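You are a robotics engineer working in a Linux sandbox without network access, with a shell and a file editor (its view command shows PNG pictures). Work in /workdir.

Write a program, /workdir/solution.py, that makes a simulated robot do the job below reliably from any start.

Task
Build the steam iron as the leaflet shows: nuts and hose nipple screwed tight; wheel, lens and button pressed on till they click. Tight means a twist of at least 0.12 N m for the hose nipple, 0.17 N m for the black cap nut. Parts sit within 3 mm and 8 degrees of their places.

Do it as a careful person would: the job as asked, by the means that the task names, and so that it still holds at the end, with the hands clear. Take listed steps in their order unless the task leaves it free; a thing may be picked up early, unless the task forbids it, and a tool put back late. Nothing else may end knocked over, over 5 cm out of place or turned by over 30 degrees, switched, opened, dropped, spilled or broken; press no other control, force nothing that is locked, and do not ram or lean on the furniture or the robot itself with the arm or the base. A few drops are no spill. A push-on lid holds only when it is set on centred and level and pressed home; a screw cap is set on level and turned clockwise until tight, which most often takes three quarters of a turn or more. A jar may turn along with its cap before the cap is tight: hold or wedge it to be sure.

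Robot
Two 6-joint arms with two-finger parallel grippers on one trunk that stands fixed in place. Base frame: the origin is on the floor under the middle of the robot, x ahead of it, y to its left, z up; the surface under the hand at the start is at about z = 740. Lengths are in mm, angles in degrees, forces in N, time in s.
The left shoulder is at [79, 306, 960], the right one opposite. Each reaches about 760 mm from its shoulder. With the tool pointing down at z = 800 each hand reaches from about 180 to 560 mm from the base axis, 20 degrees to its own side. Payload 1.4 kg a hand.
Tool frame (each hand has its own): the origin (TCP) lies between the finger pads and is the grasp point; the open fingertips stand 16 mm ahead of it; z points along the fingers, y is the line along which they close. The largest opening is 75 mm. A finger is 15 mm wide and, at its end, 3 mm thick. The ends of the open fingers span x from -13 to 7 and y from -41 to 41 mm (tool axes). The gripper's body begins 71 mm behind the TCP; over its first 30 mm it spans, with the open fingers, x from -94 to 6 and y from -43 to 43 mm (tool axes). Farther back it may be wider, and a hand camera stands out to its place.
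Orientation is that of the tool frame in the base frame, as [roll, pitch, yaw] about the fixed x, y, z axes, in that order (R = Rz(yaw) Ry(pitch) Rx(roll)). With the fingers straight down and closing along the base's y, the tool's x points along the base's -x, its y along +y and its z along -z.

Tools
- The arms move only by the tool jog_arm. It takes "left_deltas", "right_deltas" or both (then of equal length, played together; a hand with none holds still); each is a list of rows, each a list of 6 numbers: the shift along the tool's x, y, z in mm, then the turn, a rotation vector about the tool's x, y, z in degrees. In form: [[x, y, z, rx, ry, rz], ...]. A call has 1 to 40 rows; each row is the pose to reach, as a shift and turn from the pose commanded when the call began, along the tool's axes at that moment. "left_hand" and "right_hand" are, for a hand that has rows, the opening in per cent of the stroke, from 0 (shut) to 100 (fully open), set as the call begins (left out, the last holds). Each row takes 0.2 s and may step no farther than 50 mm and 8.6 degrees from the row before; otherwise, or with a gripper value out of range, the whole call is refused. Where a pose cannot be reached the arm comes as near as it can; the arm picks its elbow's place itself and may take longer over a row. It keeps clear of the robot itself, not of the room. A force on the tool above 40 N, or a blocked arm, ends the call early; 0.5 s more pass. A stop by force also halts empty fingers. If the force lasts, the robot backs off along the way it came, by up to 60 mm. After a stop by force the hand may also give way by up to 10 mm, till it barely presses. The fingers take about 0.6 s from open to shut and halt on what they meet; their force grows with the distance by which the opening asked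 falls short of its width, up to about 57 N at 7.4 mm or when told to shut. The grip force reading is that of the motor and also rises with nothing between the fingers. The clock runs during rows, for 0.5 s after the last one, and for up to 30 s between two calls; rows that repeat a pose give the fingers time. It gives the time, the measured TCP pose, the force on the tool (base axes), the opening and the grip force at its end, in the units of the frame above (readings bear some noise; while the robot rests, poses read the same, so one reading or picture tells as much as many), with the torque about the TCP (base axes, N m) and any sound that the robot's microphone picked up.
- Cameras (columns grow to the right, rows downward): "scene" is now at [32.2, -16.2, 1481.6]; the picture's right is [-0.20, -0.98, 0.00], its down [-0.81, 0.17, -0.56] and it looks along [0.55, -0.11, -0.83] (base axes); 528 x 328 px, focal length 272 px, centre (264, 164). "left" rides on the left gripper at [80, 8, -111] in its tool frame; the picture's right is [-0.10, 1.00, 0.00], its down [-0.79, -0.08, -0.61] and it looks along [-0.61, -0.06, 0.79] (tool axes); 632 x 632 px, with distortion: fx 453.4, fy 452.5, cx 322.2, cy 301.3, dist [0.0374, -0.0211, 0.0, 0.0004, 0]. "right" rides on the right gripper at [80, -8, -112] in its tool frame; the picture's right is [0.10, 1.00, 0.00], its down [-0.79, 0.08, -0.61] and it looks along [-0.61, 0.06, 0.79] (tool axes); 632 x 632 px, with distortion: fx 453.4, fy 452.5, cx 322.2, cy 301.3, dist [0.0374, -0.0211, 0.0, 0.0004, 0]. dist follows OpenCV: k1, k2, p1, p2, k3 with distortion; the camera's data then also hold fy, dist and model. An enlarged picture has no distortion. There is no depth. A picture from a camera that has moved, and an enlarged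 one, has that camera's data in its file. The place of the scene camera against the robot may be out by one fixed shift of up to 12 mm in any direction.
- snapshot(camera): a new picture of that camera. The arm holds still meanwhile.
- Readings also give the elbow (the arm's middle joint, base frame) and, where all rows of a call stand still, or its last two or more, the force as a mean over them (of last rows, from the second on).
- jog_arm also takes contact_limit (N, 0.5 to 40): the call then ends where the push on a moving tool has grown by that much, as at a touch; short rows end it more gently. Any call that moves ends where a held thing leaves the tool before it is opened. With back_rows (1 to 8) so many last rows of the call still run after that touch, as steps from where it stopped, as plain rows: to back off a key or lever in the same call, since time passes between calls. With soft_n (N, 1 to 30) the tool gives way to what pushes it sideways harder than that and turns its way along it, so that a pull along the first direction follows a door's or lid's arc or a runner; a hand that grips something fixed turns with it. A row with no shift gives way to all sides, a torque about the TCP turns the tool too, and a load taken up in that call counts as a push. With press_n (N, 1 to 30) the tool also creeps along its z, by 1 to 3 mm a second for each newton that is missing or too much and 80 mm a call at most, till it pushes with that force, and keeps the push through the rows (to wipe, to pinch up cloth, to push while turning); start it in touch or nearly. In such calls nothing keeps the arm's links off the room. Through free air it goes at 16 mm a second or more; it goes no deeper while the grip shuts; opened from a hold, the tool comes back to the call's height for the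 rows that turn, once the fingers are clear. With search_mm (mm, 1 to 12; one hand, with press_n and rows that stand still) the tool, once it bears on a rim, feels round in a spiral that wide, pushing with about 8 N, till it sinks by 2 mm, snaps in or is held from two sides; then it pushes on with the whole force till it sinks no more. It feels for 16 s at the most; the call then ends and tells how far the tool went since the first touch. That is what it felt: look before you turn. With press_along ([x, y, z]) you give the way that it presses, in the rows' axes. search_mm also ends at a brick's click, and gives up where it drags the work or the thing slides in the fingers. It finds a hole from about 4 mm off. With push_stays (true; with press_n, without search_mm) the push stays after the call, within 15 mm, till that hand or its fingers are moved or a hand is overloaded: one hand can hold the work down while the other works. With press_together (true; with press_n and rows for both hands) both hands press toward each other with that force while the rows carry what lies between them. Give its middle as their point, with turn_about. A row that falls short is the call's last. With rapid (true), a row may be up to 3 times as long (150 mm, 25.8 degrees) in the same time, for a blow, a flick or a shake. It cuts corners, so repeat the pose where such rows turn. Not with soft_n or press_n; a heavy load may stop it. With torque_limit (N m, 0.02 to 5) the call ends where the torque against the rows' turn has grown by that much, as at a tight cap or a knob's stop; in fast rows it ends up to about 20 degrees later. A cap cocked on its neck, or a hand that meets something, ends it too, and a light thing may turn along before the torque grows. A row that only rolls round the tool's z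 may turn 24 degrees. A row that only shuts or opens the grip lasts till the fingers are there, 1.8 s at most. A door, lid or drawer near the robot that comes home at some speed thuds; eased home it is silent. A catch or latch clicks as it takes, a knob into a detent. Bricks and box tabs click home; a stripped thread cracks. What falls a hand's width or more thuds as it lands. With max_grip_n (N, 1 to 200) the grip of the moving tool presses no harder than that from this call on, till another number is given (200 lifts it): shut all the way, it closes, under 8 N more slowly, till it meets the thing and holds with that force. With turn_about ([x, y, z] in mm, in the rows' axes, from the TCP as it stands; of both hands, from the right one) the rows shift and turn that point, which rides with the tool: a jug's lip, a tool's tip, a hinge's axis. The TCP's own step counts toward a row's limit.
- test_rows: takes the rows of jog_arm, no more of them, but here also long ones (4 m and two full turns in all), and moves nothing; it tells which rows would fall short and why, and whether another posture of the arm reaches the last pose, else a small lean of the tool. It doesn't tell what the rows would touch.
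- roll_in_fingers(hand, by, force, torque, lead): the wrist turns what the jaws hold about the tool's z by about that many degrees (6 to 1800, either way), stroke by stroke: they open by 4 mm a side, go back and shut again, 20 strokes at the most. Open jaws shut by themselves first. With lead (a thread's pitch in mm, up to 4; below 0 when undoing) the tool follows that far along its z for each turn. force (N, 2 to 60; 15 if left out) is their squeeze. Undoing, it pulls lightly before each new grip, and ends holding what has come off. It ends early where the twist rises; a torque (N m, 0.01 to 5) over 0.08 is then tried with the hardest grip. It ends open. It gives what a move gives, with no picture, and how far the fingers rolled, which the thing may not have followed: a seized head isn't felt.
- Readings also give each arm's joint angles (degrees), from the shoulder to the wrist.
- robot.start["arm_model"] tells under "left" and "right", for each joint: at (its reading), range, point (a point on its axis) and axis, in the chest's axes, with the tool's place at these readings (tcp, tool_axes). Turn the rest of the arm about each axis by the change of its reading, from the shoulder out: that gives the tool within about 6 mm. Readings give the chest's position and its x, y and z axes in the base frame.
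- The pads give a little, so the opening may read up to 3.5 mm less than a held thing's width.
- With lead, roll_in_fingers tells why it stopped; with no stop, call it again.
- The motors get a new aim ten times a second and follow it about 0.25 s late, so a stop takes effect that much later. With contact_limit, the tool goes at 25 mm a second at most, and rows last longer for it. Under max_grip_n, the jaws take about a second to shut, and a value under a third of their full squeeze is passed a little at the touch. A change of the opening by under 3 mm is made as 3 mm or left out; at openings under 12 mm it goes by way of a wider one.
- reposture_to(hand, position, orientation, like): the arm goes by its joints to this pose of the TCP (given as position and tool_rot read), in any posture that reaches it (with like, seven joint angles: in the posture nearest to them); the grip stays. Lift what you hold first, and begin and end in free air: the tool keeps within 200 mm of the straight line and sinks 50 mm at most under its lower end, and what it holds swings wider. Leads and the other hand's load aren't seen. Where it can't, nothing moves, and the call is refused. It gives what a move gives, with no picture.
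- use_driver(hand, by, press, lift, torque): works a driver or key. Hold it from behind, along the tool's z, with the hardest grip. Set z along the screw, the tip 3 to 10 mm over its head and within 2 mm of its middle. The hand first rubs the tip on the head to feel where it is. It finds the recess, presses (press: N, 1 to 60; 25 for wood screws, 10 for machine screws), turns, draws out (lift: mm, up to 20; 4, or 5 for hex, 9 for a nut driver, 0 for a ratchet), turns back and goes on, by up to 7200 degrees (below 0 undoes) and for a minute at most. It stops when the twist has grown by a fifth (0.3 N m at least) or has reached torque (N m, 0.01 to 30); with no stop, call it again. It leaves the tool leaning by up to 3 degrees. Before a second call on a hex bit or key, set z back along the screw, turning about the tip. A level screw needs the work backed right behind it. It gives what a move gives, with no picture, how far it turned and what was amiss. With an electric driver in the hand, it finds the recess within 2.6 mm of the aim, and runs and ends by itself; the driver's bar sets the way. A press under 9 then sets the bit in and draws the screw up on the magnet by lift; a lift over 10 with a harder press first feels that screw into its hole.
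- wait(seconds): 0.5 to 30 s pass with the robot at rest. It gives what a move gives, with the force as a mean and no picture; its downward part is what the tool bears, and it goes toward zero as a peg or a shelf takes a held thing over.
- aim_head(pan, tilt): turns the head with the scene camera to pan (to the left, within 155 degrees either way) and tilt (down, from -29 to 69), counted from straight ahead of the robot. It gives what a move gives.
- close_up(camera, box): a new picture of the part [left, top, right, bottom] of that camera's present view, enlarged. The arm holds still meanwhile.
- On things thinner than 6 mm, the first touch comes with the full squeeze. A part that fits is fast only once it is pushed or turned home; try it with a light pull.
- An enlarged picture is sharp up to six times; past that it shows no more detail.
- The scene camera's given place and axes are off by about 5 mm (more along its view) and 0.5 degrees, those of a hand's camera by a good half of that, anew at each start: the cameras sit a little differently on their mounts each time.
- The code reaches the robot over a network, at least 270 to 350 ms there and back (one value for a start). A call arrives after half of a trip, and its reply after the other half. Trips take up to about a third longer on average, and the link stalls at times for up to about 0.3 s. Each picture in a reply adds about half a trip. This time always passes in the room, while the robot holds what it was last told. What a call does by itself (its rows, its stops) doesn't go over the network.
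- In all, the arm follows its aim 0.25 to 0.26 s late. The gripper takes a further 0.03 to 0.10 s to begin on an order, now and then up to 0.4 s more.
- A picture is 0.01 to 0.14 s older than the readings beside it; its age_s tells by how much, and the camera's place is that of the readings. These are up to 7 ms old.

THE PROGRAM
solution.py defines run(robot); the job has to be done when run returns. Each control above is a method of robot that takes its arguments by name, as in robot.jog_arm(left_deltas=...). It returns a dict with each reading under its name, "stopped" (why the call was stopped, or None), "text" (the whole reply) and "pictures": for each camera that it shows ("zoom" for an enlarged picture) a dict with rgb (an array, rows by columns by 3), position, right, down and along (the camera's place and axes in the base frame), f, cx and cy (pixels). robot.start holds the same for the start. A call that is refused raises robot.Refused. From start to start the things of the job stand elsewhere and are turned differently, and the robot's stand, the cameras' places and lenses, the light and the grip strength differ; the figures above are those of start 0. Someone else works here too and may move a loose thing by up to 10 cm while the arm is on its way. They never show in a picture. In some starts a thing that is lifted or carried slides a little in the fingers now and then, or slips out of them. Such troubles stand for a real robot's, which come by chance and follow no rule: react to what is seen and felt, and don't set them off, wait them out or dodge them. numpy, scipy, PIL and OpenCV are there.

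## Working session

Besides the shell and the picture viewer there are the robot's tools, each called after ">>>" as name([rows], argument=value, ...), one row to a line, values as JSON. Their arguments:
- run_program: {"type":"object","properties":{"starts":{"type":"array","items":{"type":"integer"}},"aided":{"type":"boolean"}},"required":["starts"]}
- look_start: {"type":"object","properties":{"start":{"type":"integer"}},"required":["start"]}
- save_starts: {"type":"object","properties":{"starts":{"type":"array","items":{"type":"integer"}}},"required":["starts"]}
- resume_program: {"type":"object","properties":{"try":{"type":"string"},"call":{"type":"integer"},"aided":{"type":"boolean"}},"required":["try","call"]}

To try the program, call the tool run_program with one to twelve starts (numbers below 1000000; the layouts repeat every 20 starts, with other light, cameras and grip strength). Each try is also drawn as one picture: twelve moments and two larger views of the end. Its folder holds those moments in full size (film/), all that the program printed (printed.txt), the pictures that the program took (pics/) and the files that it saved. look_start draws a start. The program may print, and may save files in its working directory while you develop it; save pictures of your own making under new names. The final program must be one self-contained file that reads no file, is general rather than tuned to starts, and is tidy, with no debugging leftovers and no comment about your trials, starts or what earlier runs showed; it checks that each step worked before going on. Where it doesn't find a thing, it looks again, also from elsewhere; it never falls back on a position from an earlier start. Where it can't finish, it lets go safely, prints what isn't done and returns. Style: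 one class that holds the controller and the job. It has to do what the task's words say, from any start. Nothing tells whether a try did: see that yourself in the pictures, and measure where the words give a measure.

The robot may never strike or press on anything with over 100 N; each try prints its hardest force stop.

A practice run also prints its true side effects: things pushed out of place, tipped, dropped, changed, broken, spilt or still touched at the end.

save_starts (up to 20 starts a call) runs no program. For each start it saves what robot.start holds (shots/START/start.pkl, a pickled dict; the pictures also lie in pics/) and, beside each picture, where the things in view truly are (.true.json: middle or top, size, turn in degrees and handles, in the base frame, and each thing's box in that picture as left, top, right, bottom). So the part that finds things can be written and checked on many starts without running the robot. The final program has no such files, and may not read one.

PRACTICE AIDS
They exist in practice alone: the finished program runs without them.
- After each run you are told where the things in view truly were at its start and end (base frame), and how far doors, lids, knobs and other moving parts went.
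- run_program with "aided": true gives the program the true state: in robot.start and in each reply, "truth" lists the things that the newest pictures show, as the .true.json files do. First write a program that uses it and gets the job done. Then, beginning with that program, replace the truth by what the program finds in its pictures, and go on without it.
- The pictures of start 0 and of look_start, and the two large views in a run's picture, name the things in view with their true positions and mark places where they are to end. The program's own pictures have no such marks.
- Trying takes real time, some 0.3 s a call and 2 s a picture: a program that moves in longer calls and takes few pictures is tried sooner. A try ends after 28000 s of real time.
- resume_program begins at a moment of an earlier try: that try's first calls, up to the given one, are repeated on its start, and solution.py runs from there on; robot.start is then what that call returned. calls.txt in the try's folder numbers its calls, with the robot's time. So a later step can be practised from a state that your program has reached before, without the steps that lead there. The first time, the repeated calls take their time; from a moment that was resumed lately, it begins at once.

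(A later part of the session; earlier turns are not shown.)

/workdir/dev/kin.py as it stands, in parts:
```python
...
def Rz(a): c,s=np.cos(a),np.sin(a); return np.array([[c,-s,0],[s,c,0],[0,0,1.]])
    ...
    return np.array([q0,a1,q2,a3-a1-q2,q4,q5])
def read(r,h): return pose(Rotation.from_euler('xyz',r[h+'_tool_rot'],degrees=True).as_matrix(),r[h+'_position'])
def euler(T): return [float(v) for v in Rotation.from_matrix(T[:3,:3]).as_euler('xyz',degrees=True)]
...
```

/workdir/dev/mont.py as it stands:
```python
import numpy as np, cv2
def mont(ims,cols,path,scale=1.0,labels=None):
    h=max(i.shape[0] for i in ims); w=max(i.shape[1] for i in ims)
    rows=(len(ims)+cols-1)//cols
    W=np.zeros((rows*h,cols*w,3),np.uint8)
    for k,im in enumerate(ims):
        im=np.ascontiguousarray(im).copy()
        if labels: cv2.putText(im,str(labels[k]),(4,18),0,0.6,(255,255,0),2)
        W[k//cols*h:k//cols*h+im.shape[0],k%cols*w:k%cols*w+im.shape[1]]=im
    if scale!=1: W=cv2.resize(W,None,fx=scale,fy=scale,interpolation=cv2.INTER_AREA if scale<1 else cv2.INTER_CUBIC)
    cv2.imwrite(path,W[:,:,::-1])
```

View /tmp/a.png

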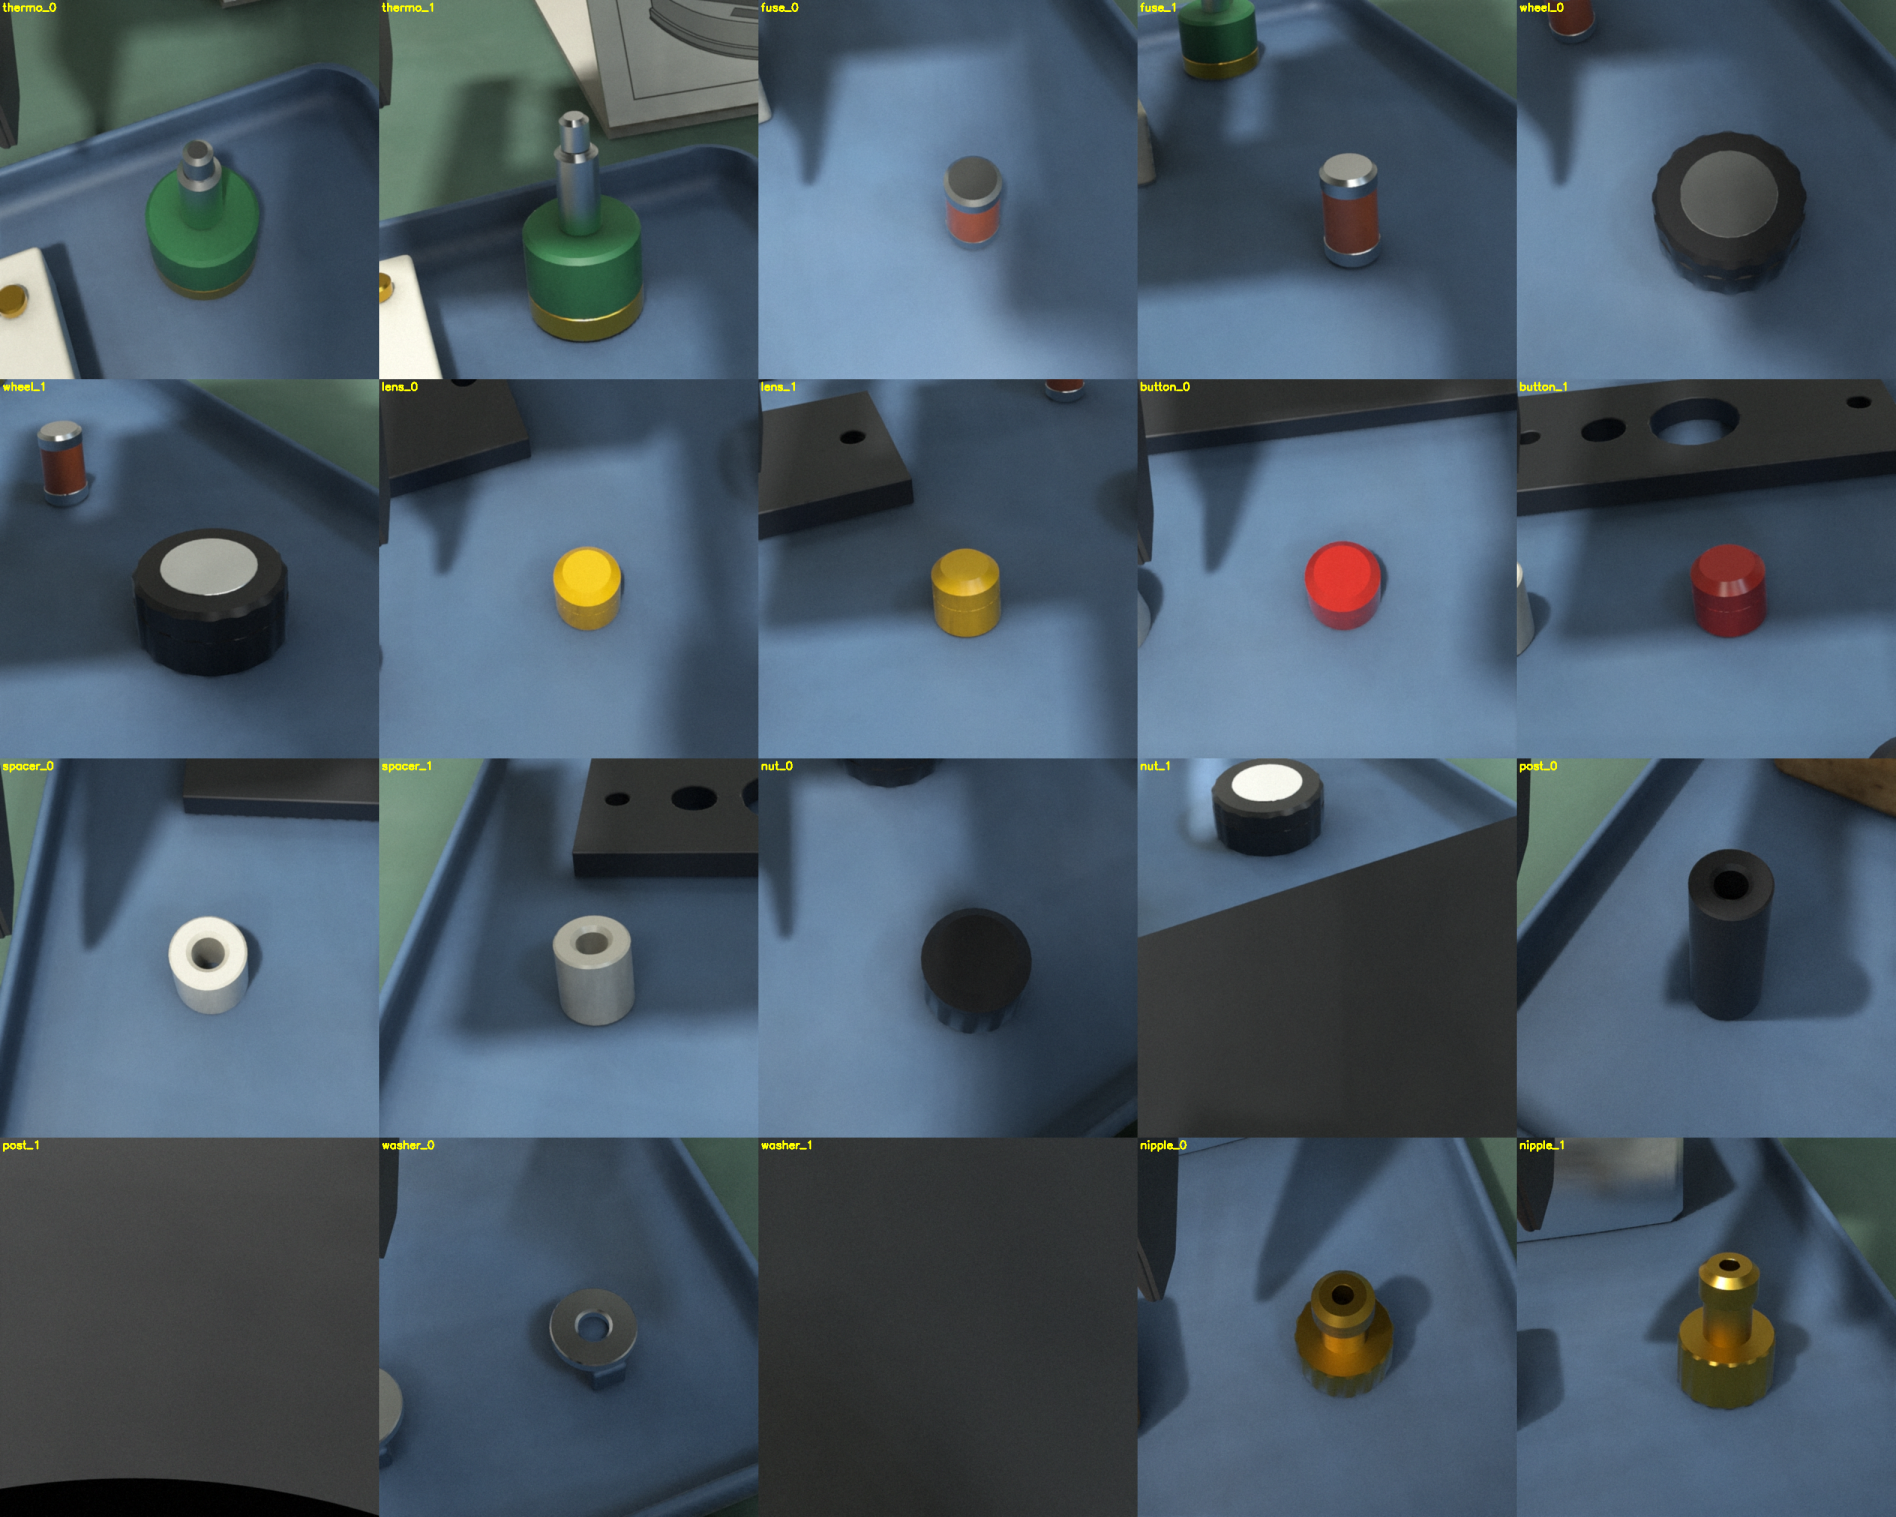

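View /tmp/b.png

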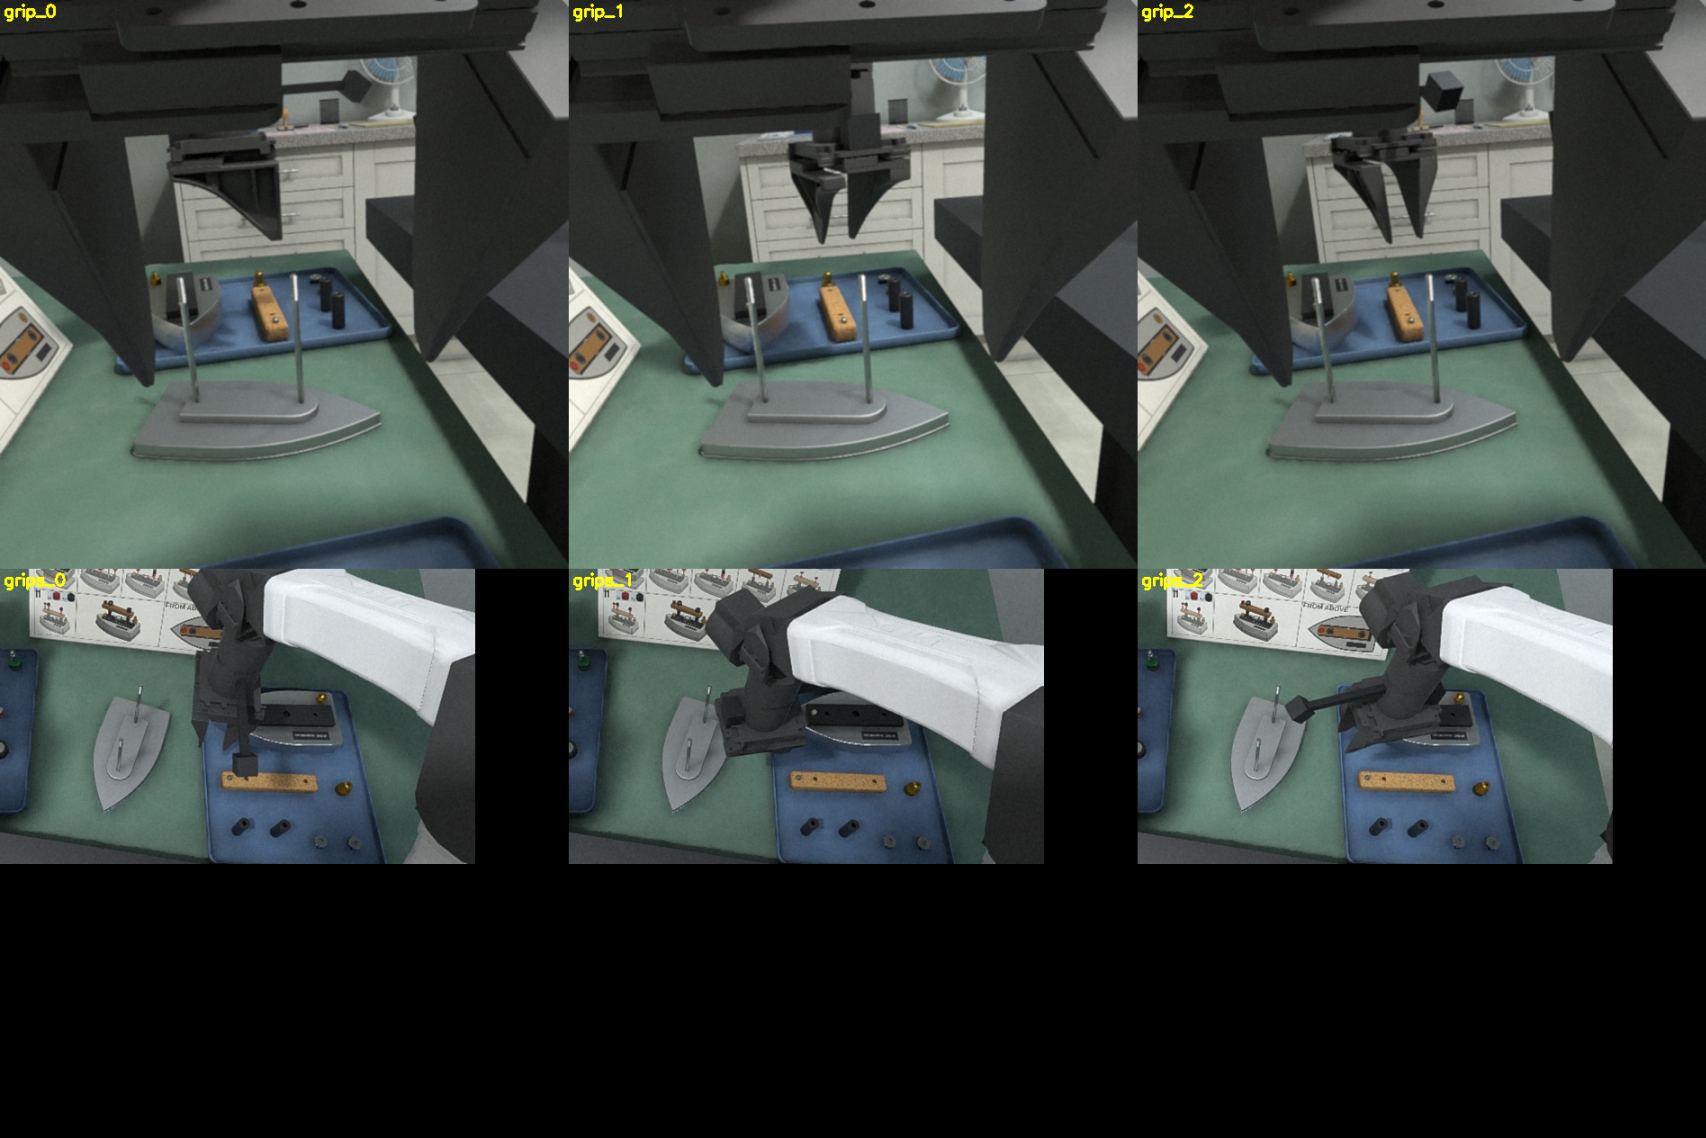

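```bash
cd /workdir; python3 - <<'E'
import sys,pickle; sys.path.insert(0,'dev')
from mont import *
pics=pickle.load(open('runs/006_start21/data.pkl','rb'))
ks=['tip_0','tip_1','stub_0','stub_1','cpeg_1','hpeg_1','block_0','block_1','cover_2','cover_1','handle_2','element_2','fing_right_75','fing_right_16','fingz_right_16','fingz_right_0']
mont([pics[k]['rgb'][::-1,::-1] for k in ks],4,'/tmp/a.png',0.75,ks)
E
```

```text
(no output)
```

View /tmp/a.png

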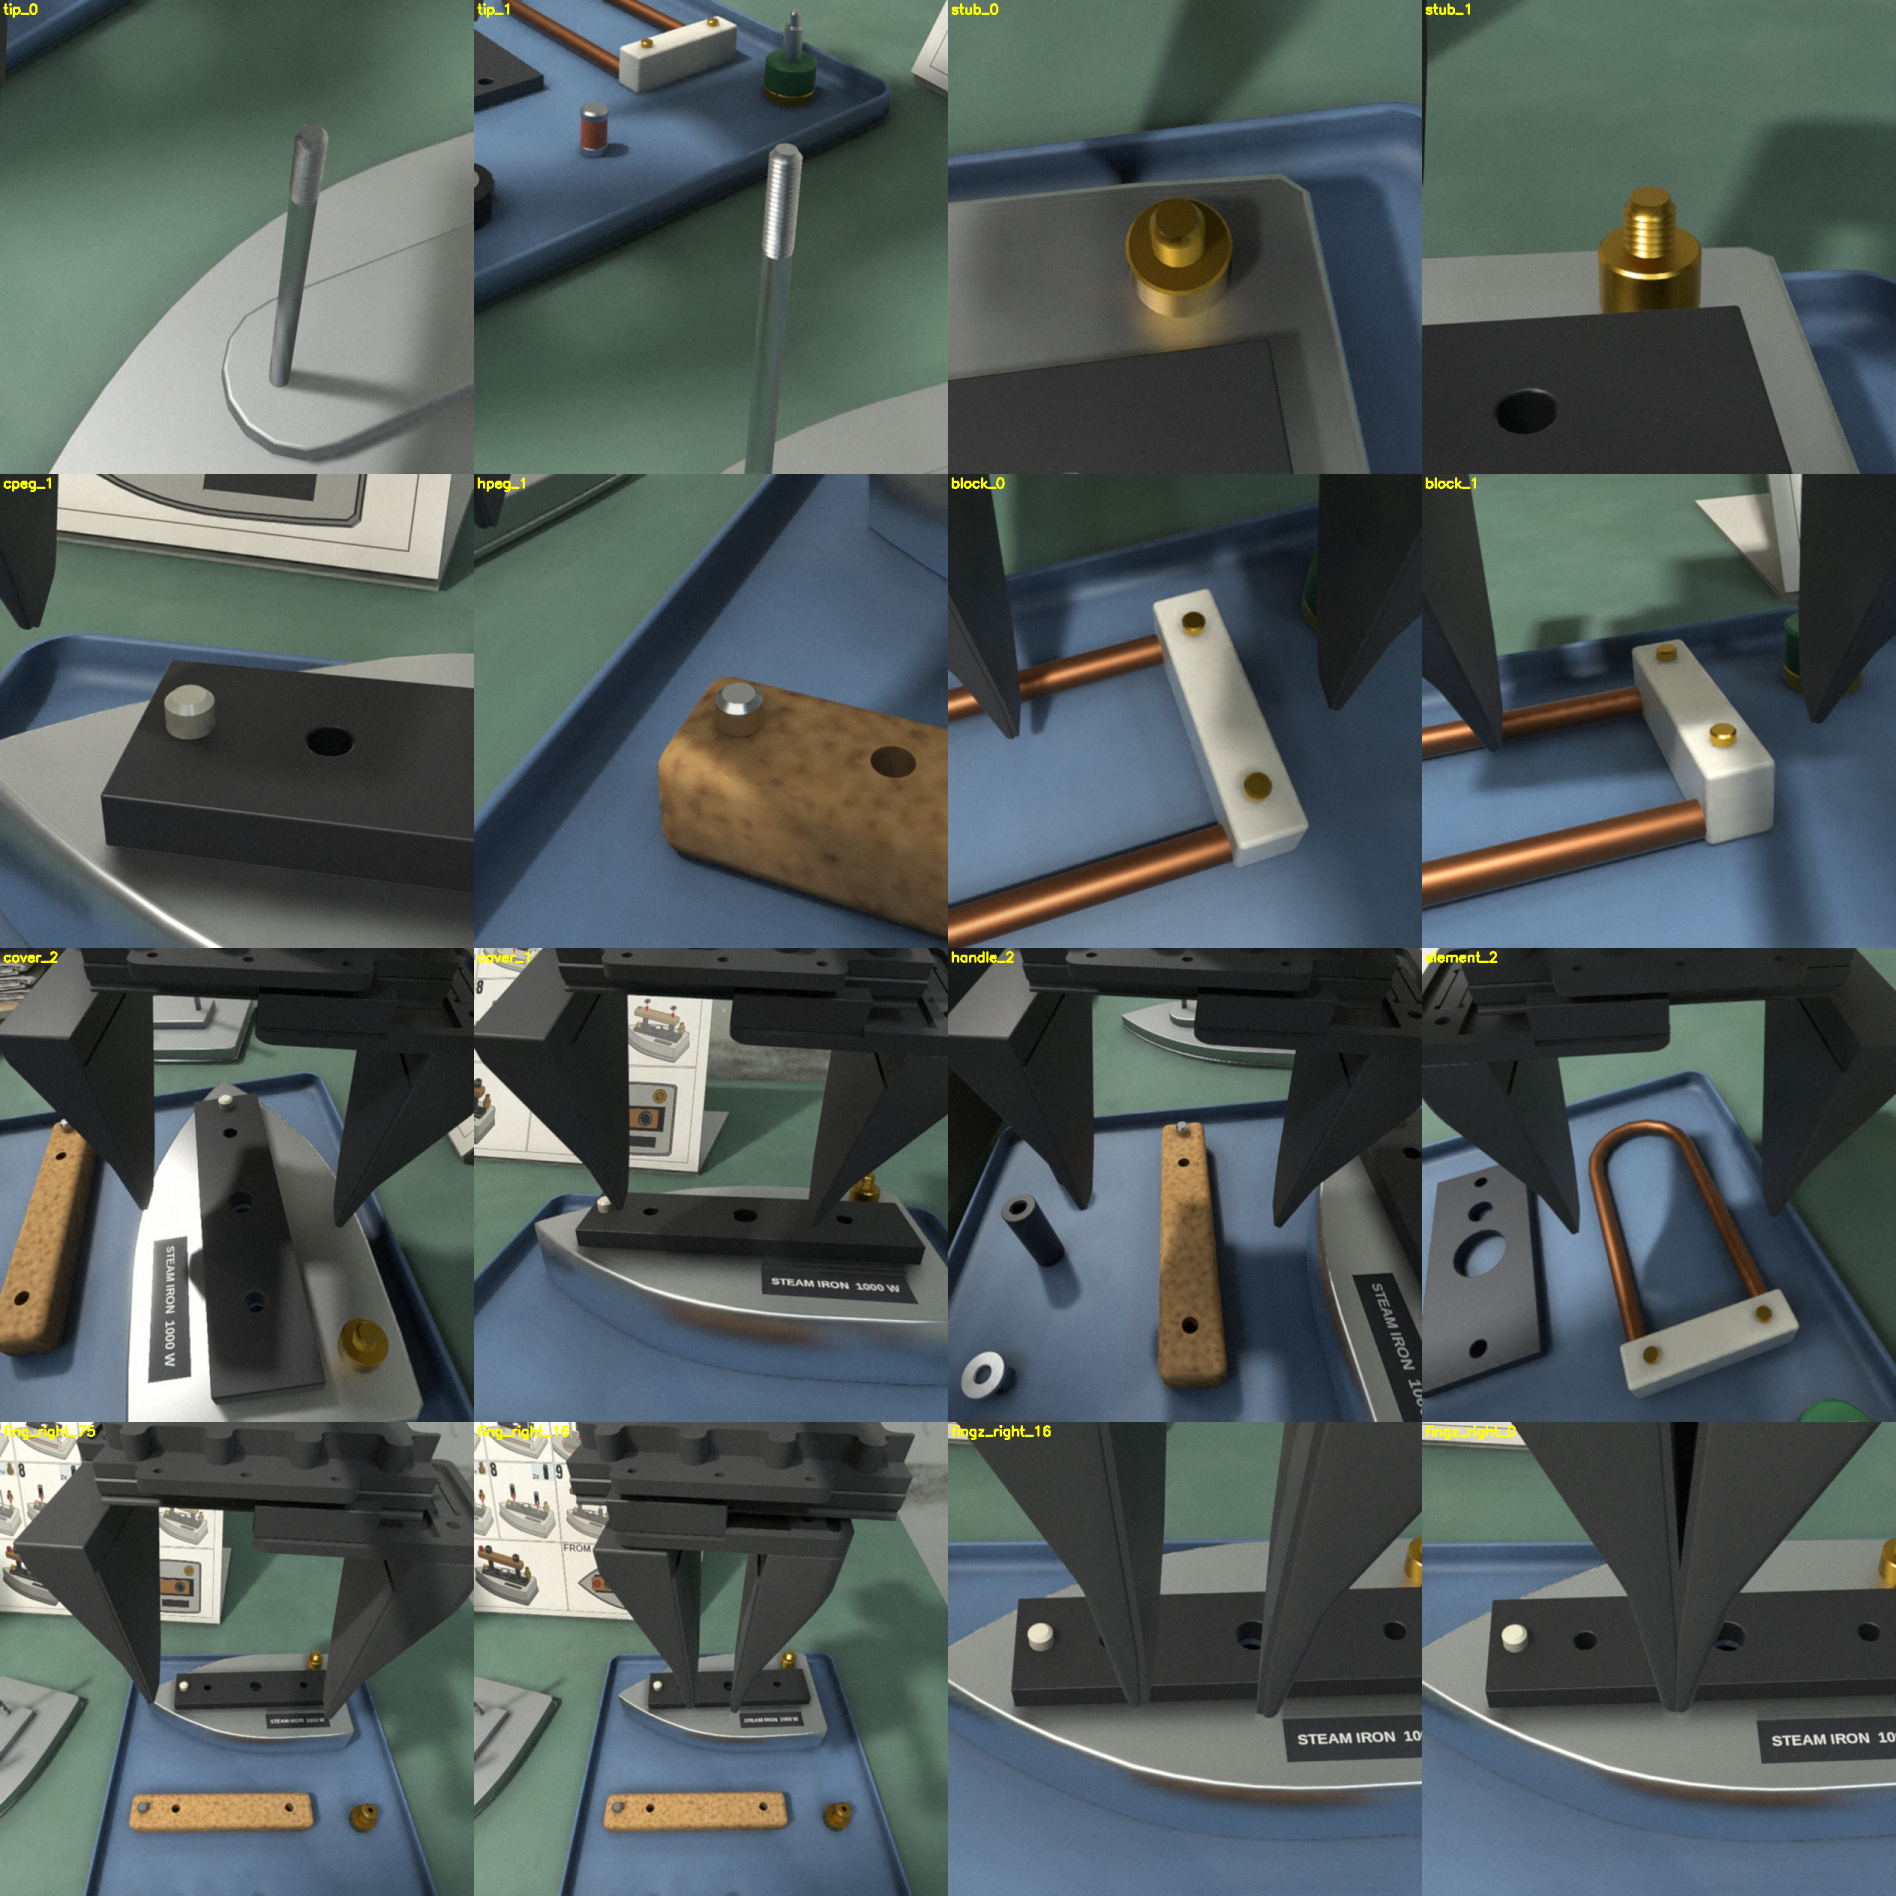

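```bash
cd /workdir; cat > dev/rect.py <<'E'
import sys,pickle; sys.path.insert(0,'/workdir/dev')
from kin import *; from mont import *
def rect(p,c,yaw,z,xr,yr,k=4):
    xs=np.arange(xr[0],xr[1],1/k); ys=np.arange(yr[1],yr[0],-1/k)
    X,Y=np.meshgrid(xs,ys); P=np.stack([X,Y,0*X],-1)@Rz(np.radians(yaw)).T+[c[0],c[1],z]-p['position']
    d=P@p['along']; u=p['cx']+p['f']*(P@p['right'])/d-.5; v=p['cy']+p['f']*(P@p['down'])/d-.5
    im=cv2.remap(p['rgb'],u.astype('f4'),v.astype('f4'),cv2.INTER_CUBIC)
    im=(255*(im/255.)**.7).astype('u1'); ov=im.copy()
    for x in range(xr[0],xr[1],10):
        cv2.line(ov,((x-xr[0])*k,0),((x-xr[0])*k,9999),(255,255,0),1)
        if x%20==0: cv2.putText(im,str(x),((x-xr[0])*k+2,12),0,.4,(255,255,255))
    for y in range(yr[0],yr[1],10):
        cv2.line(ov,(0,(yr[1]-y)*k),(9999,(yr[1]-y)*k),(255,255,0),1)
        if y%20==0: cv2.putText(im,str(y),(2,(yr[1]-y)*k-2),0,.4,(255,255,255))
    return cv2.addWeighted(im,.8,ov,.2,0)
if __name__=='__main__':
    _,p1,_=pickle.load(open('runs/005_start1/data.pkl','rb'))
    _,p15,_=pickle.load(open('runs/005_start15/data.pkl','rb'))
    ims=[rect(p15['s_soleplate'],(363,-16),-65,752,(-110,110),(-60,60)),rect(p15['s_soleplate'],(363,-16),-65,760,(-110,110),(-60,60)),
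    rect(p1['s_steel cover'],(446,-254),-84,779,(-110,110),(-60,60)),rect(p1['s_steel cover'],(446,-254),-84,789,(-110,110),(-60,60)),
    rect(p1['s_heating element'],(459,340),-82,748,(-110,110),(-60,60)),rect(p1['s_heating element'],(459,340),-82,764,(-110,110),(-60,60)),
    rect(p1['s_pressure plate'],(367,338),-82,752,(-110,110),(-40,40)),rect(p1['s_cork handle'],(334,-241),-84,766,(-110,110),(-40,40))]
    mont(ims,2,'/tmp/a.png')
E
python3 dev/rect.py
```

```text
(no output)
```

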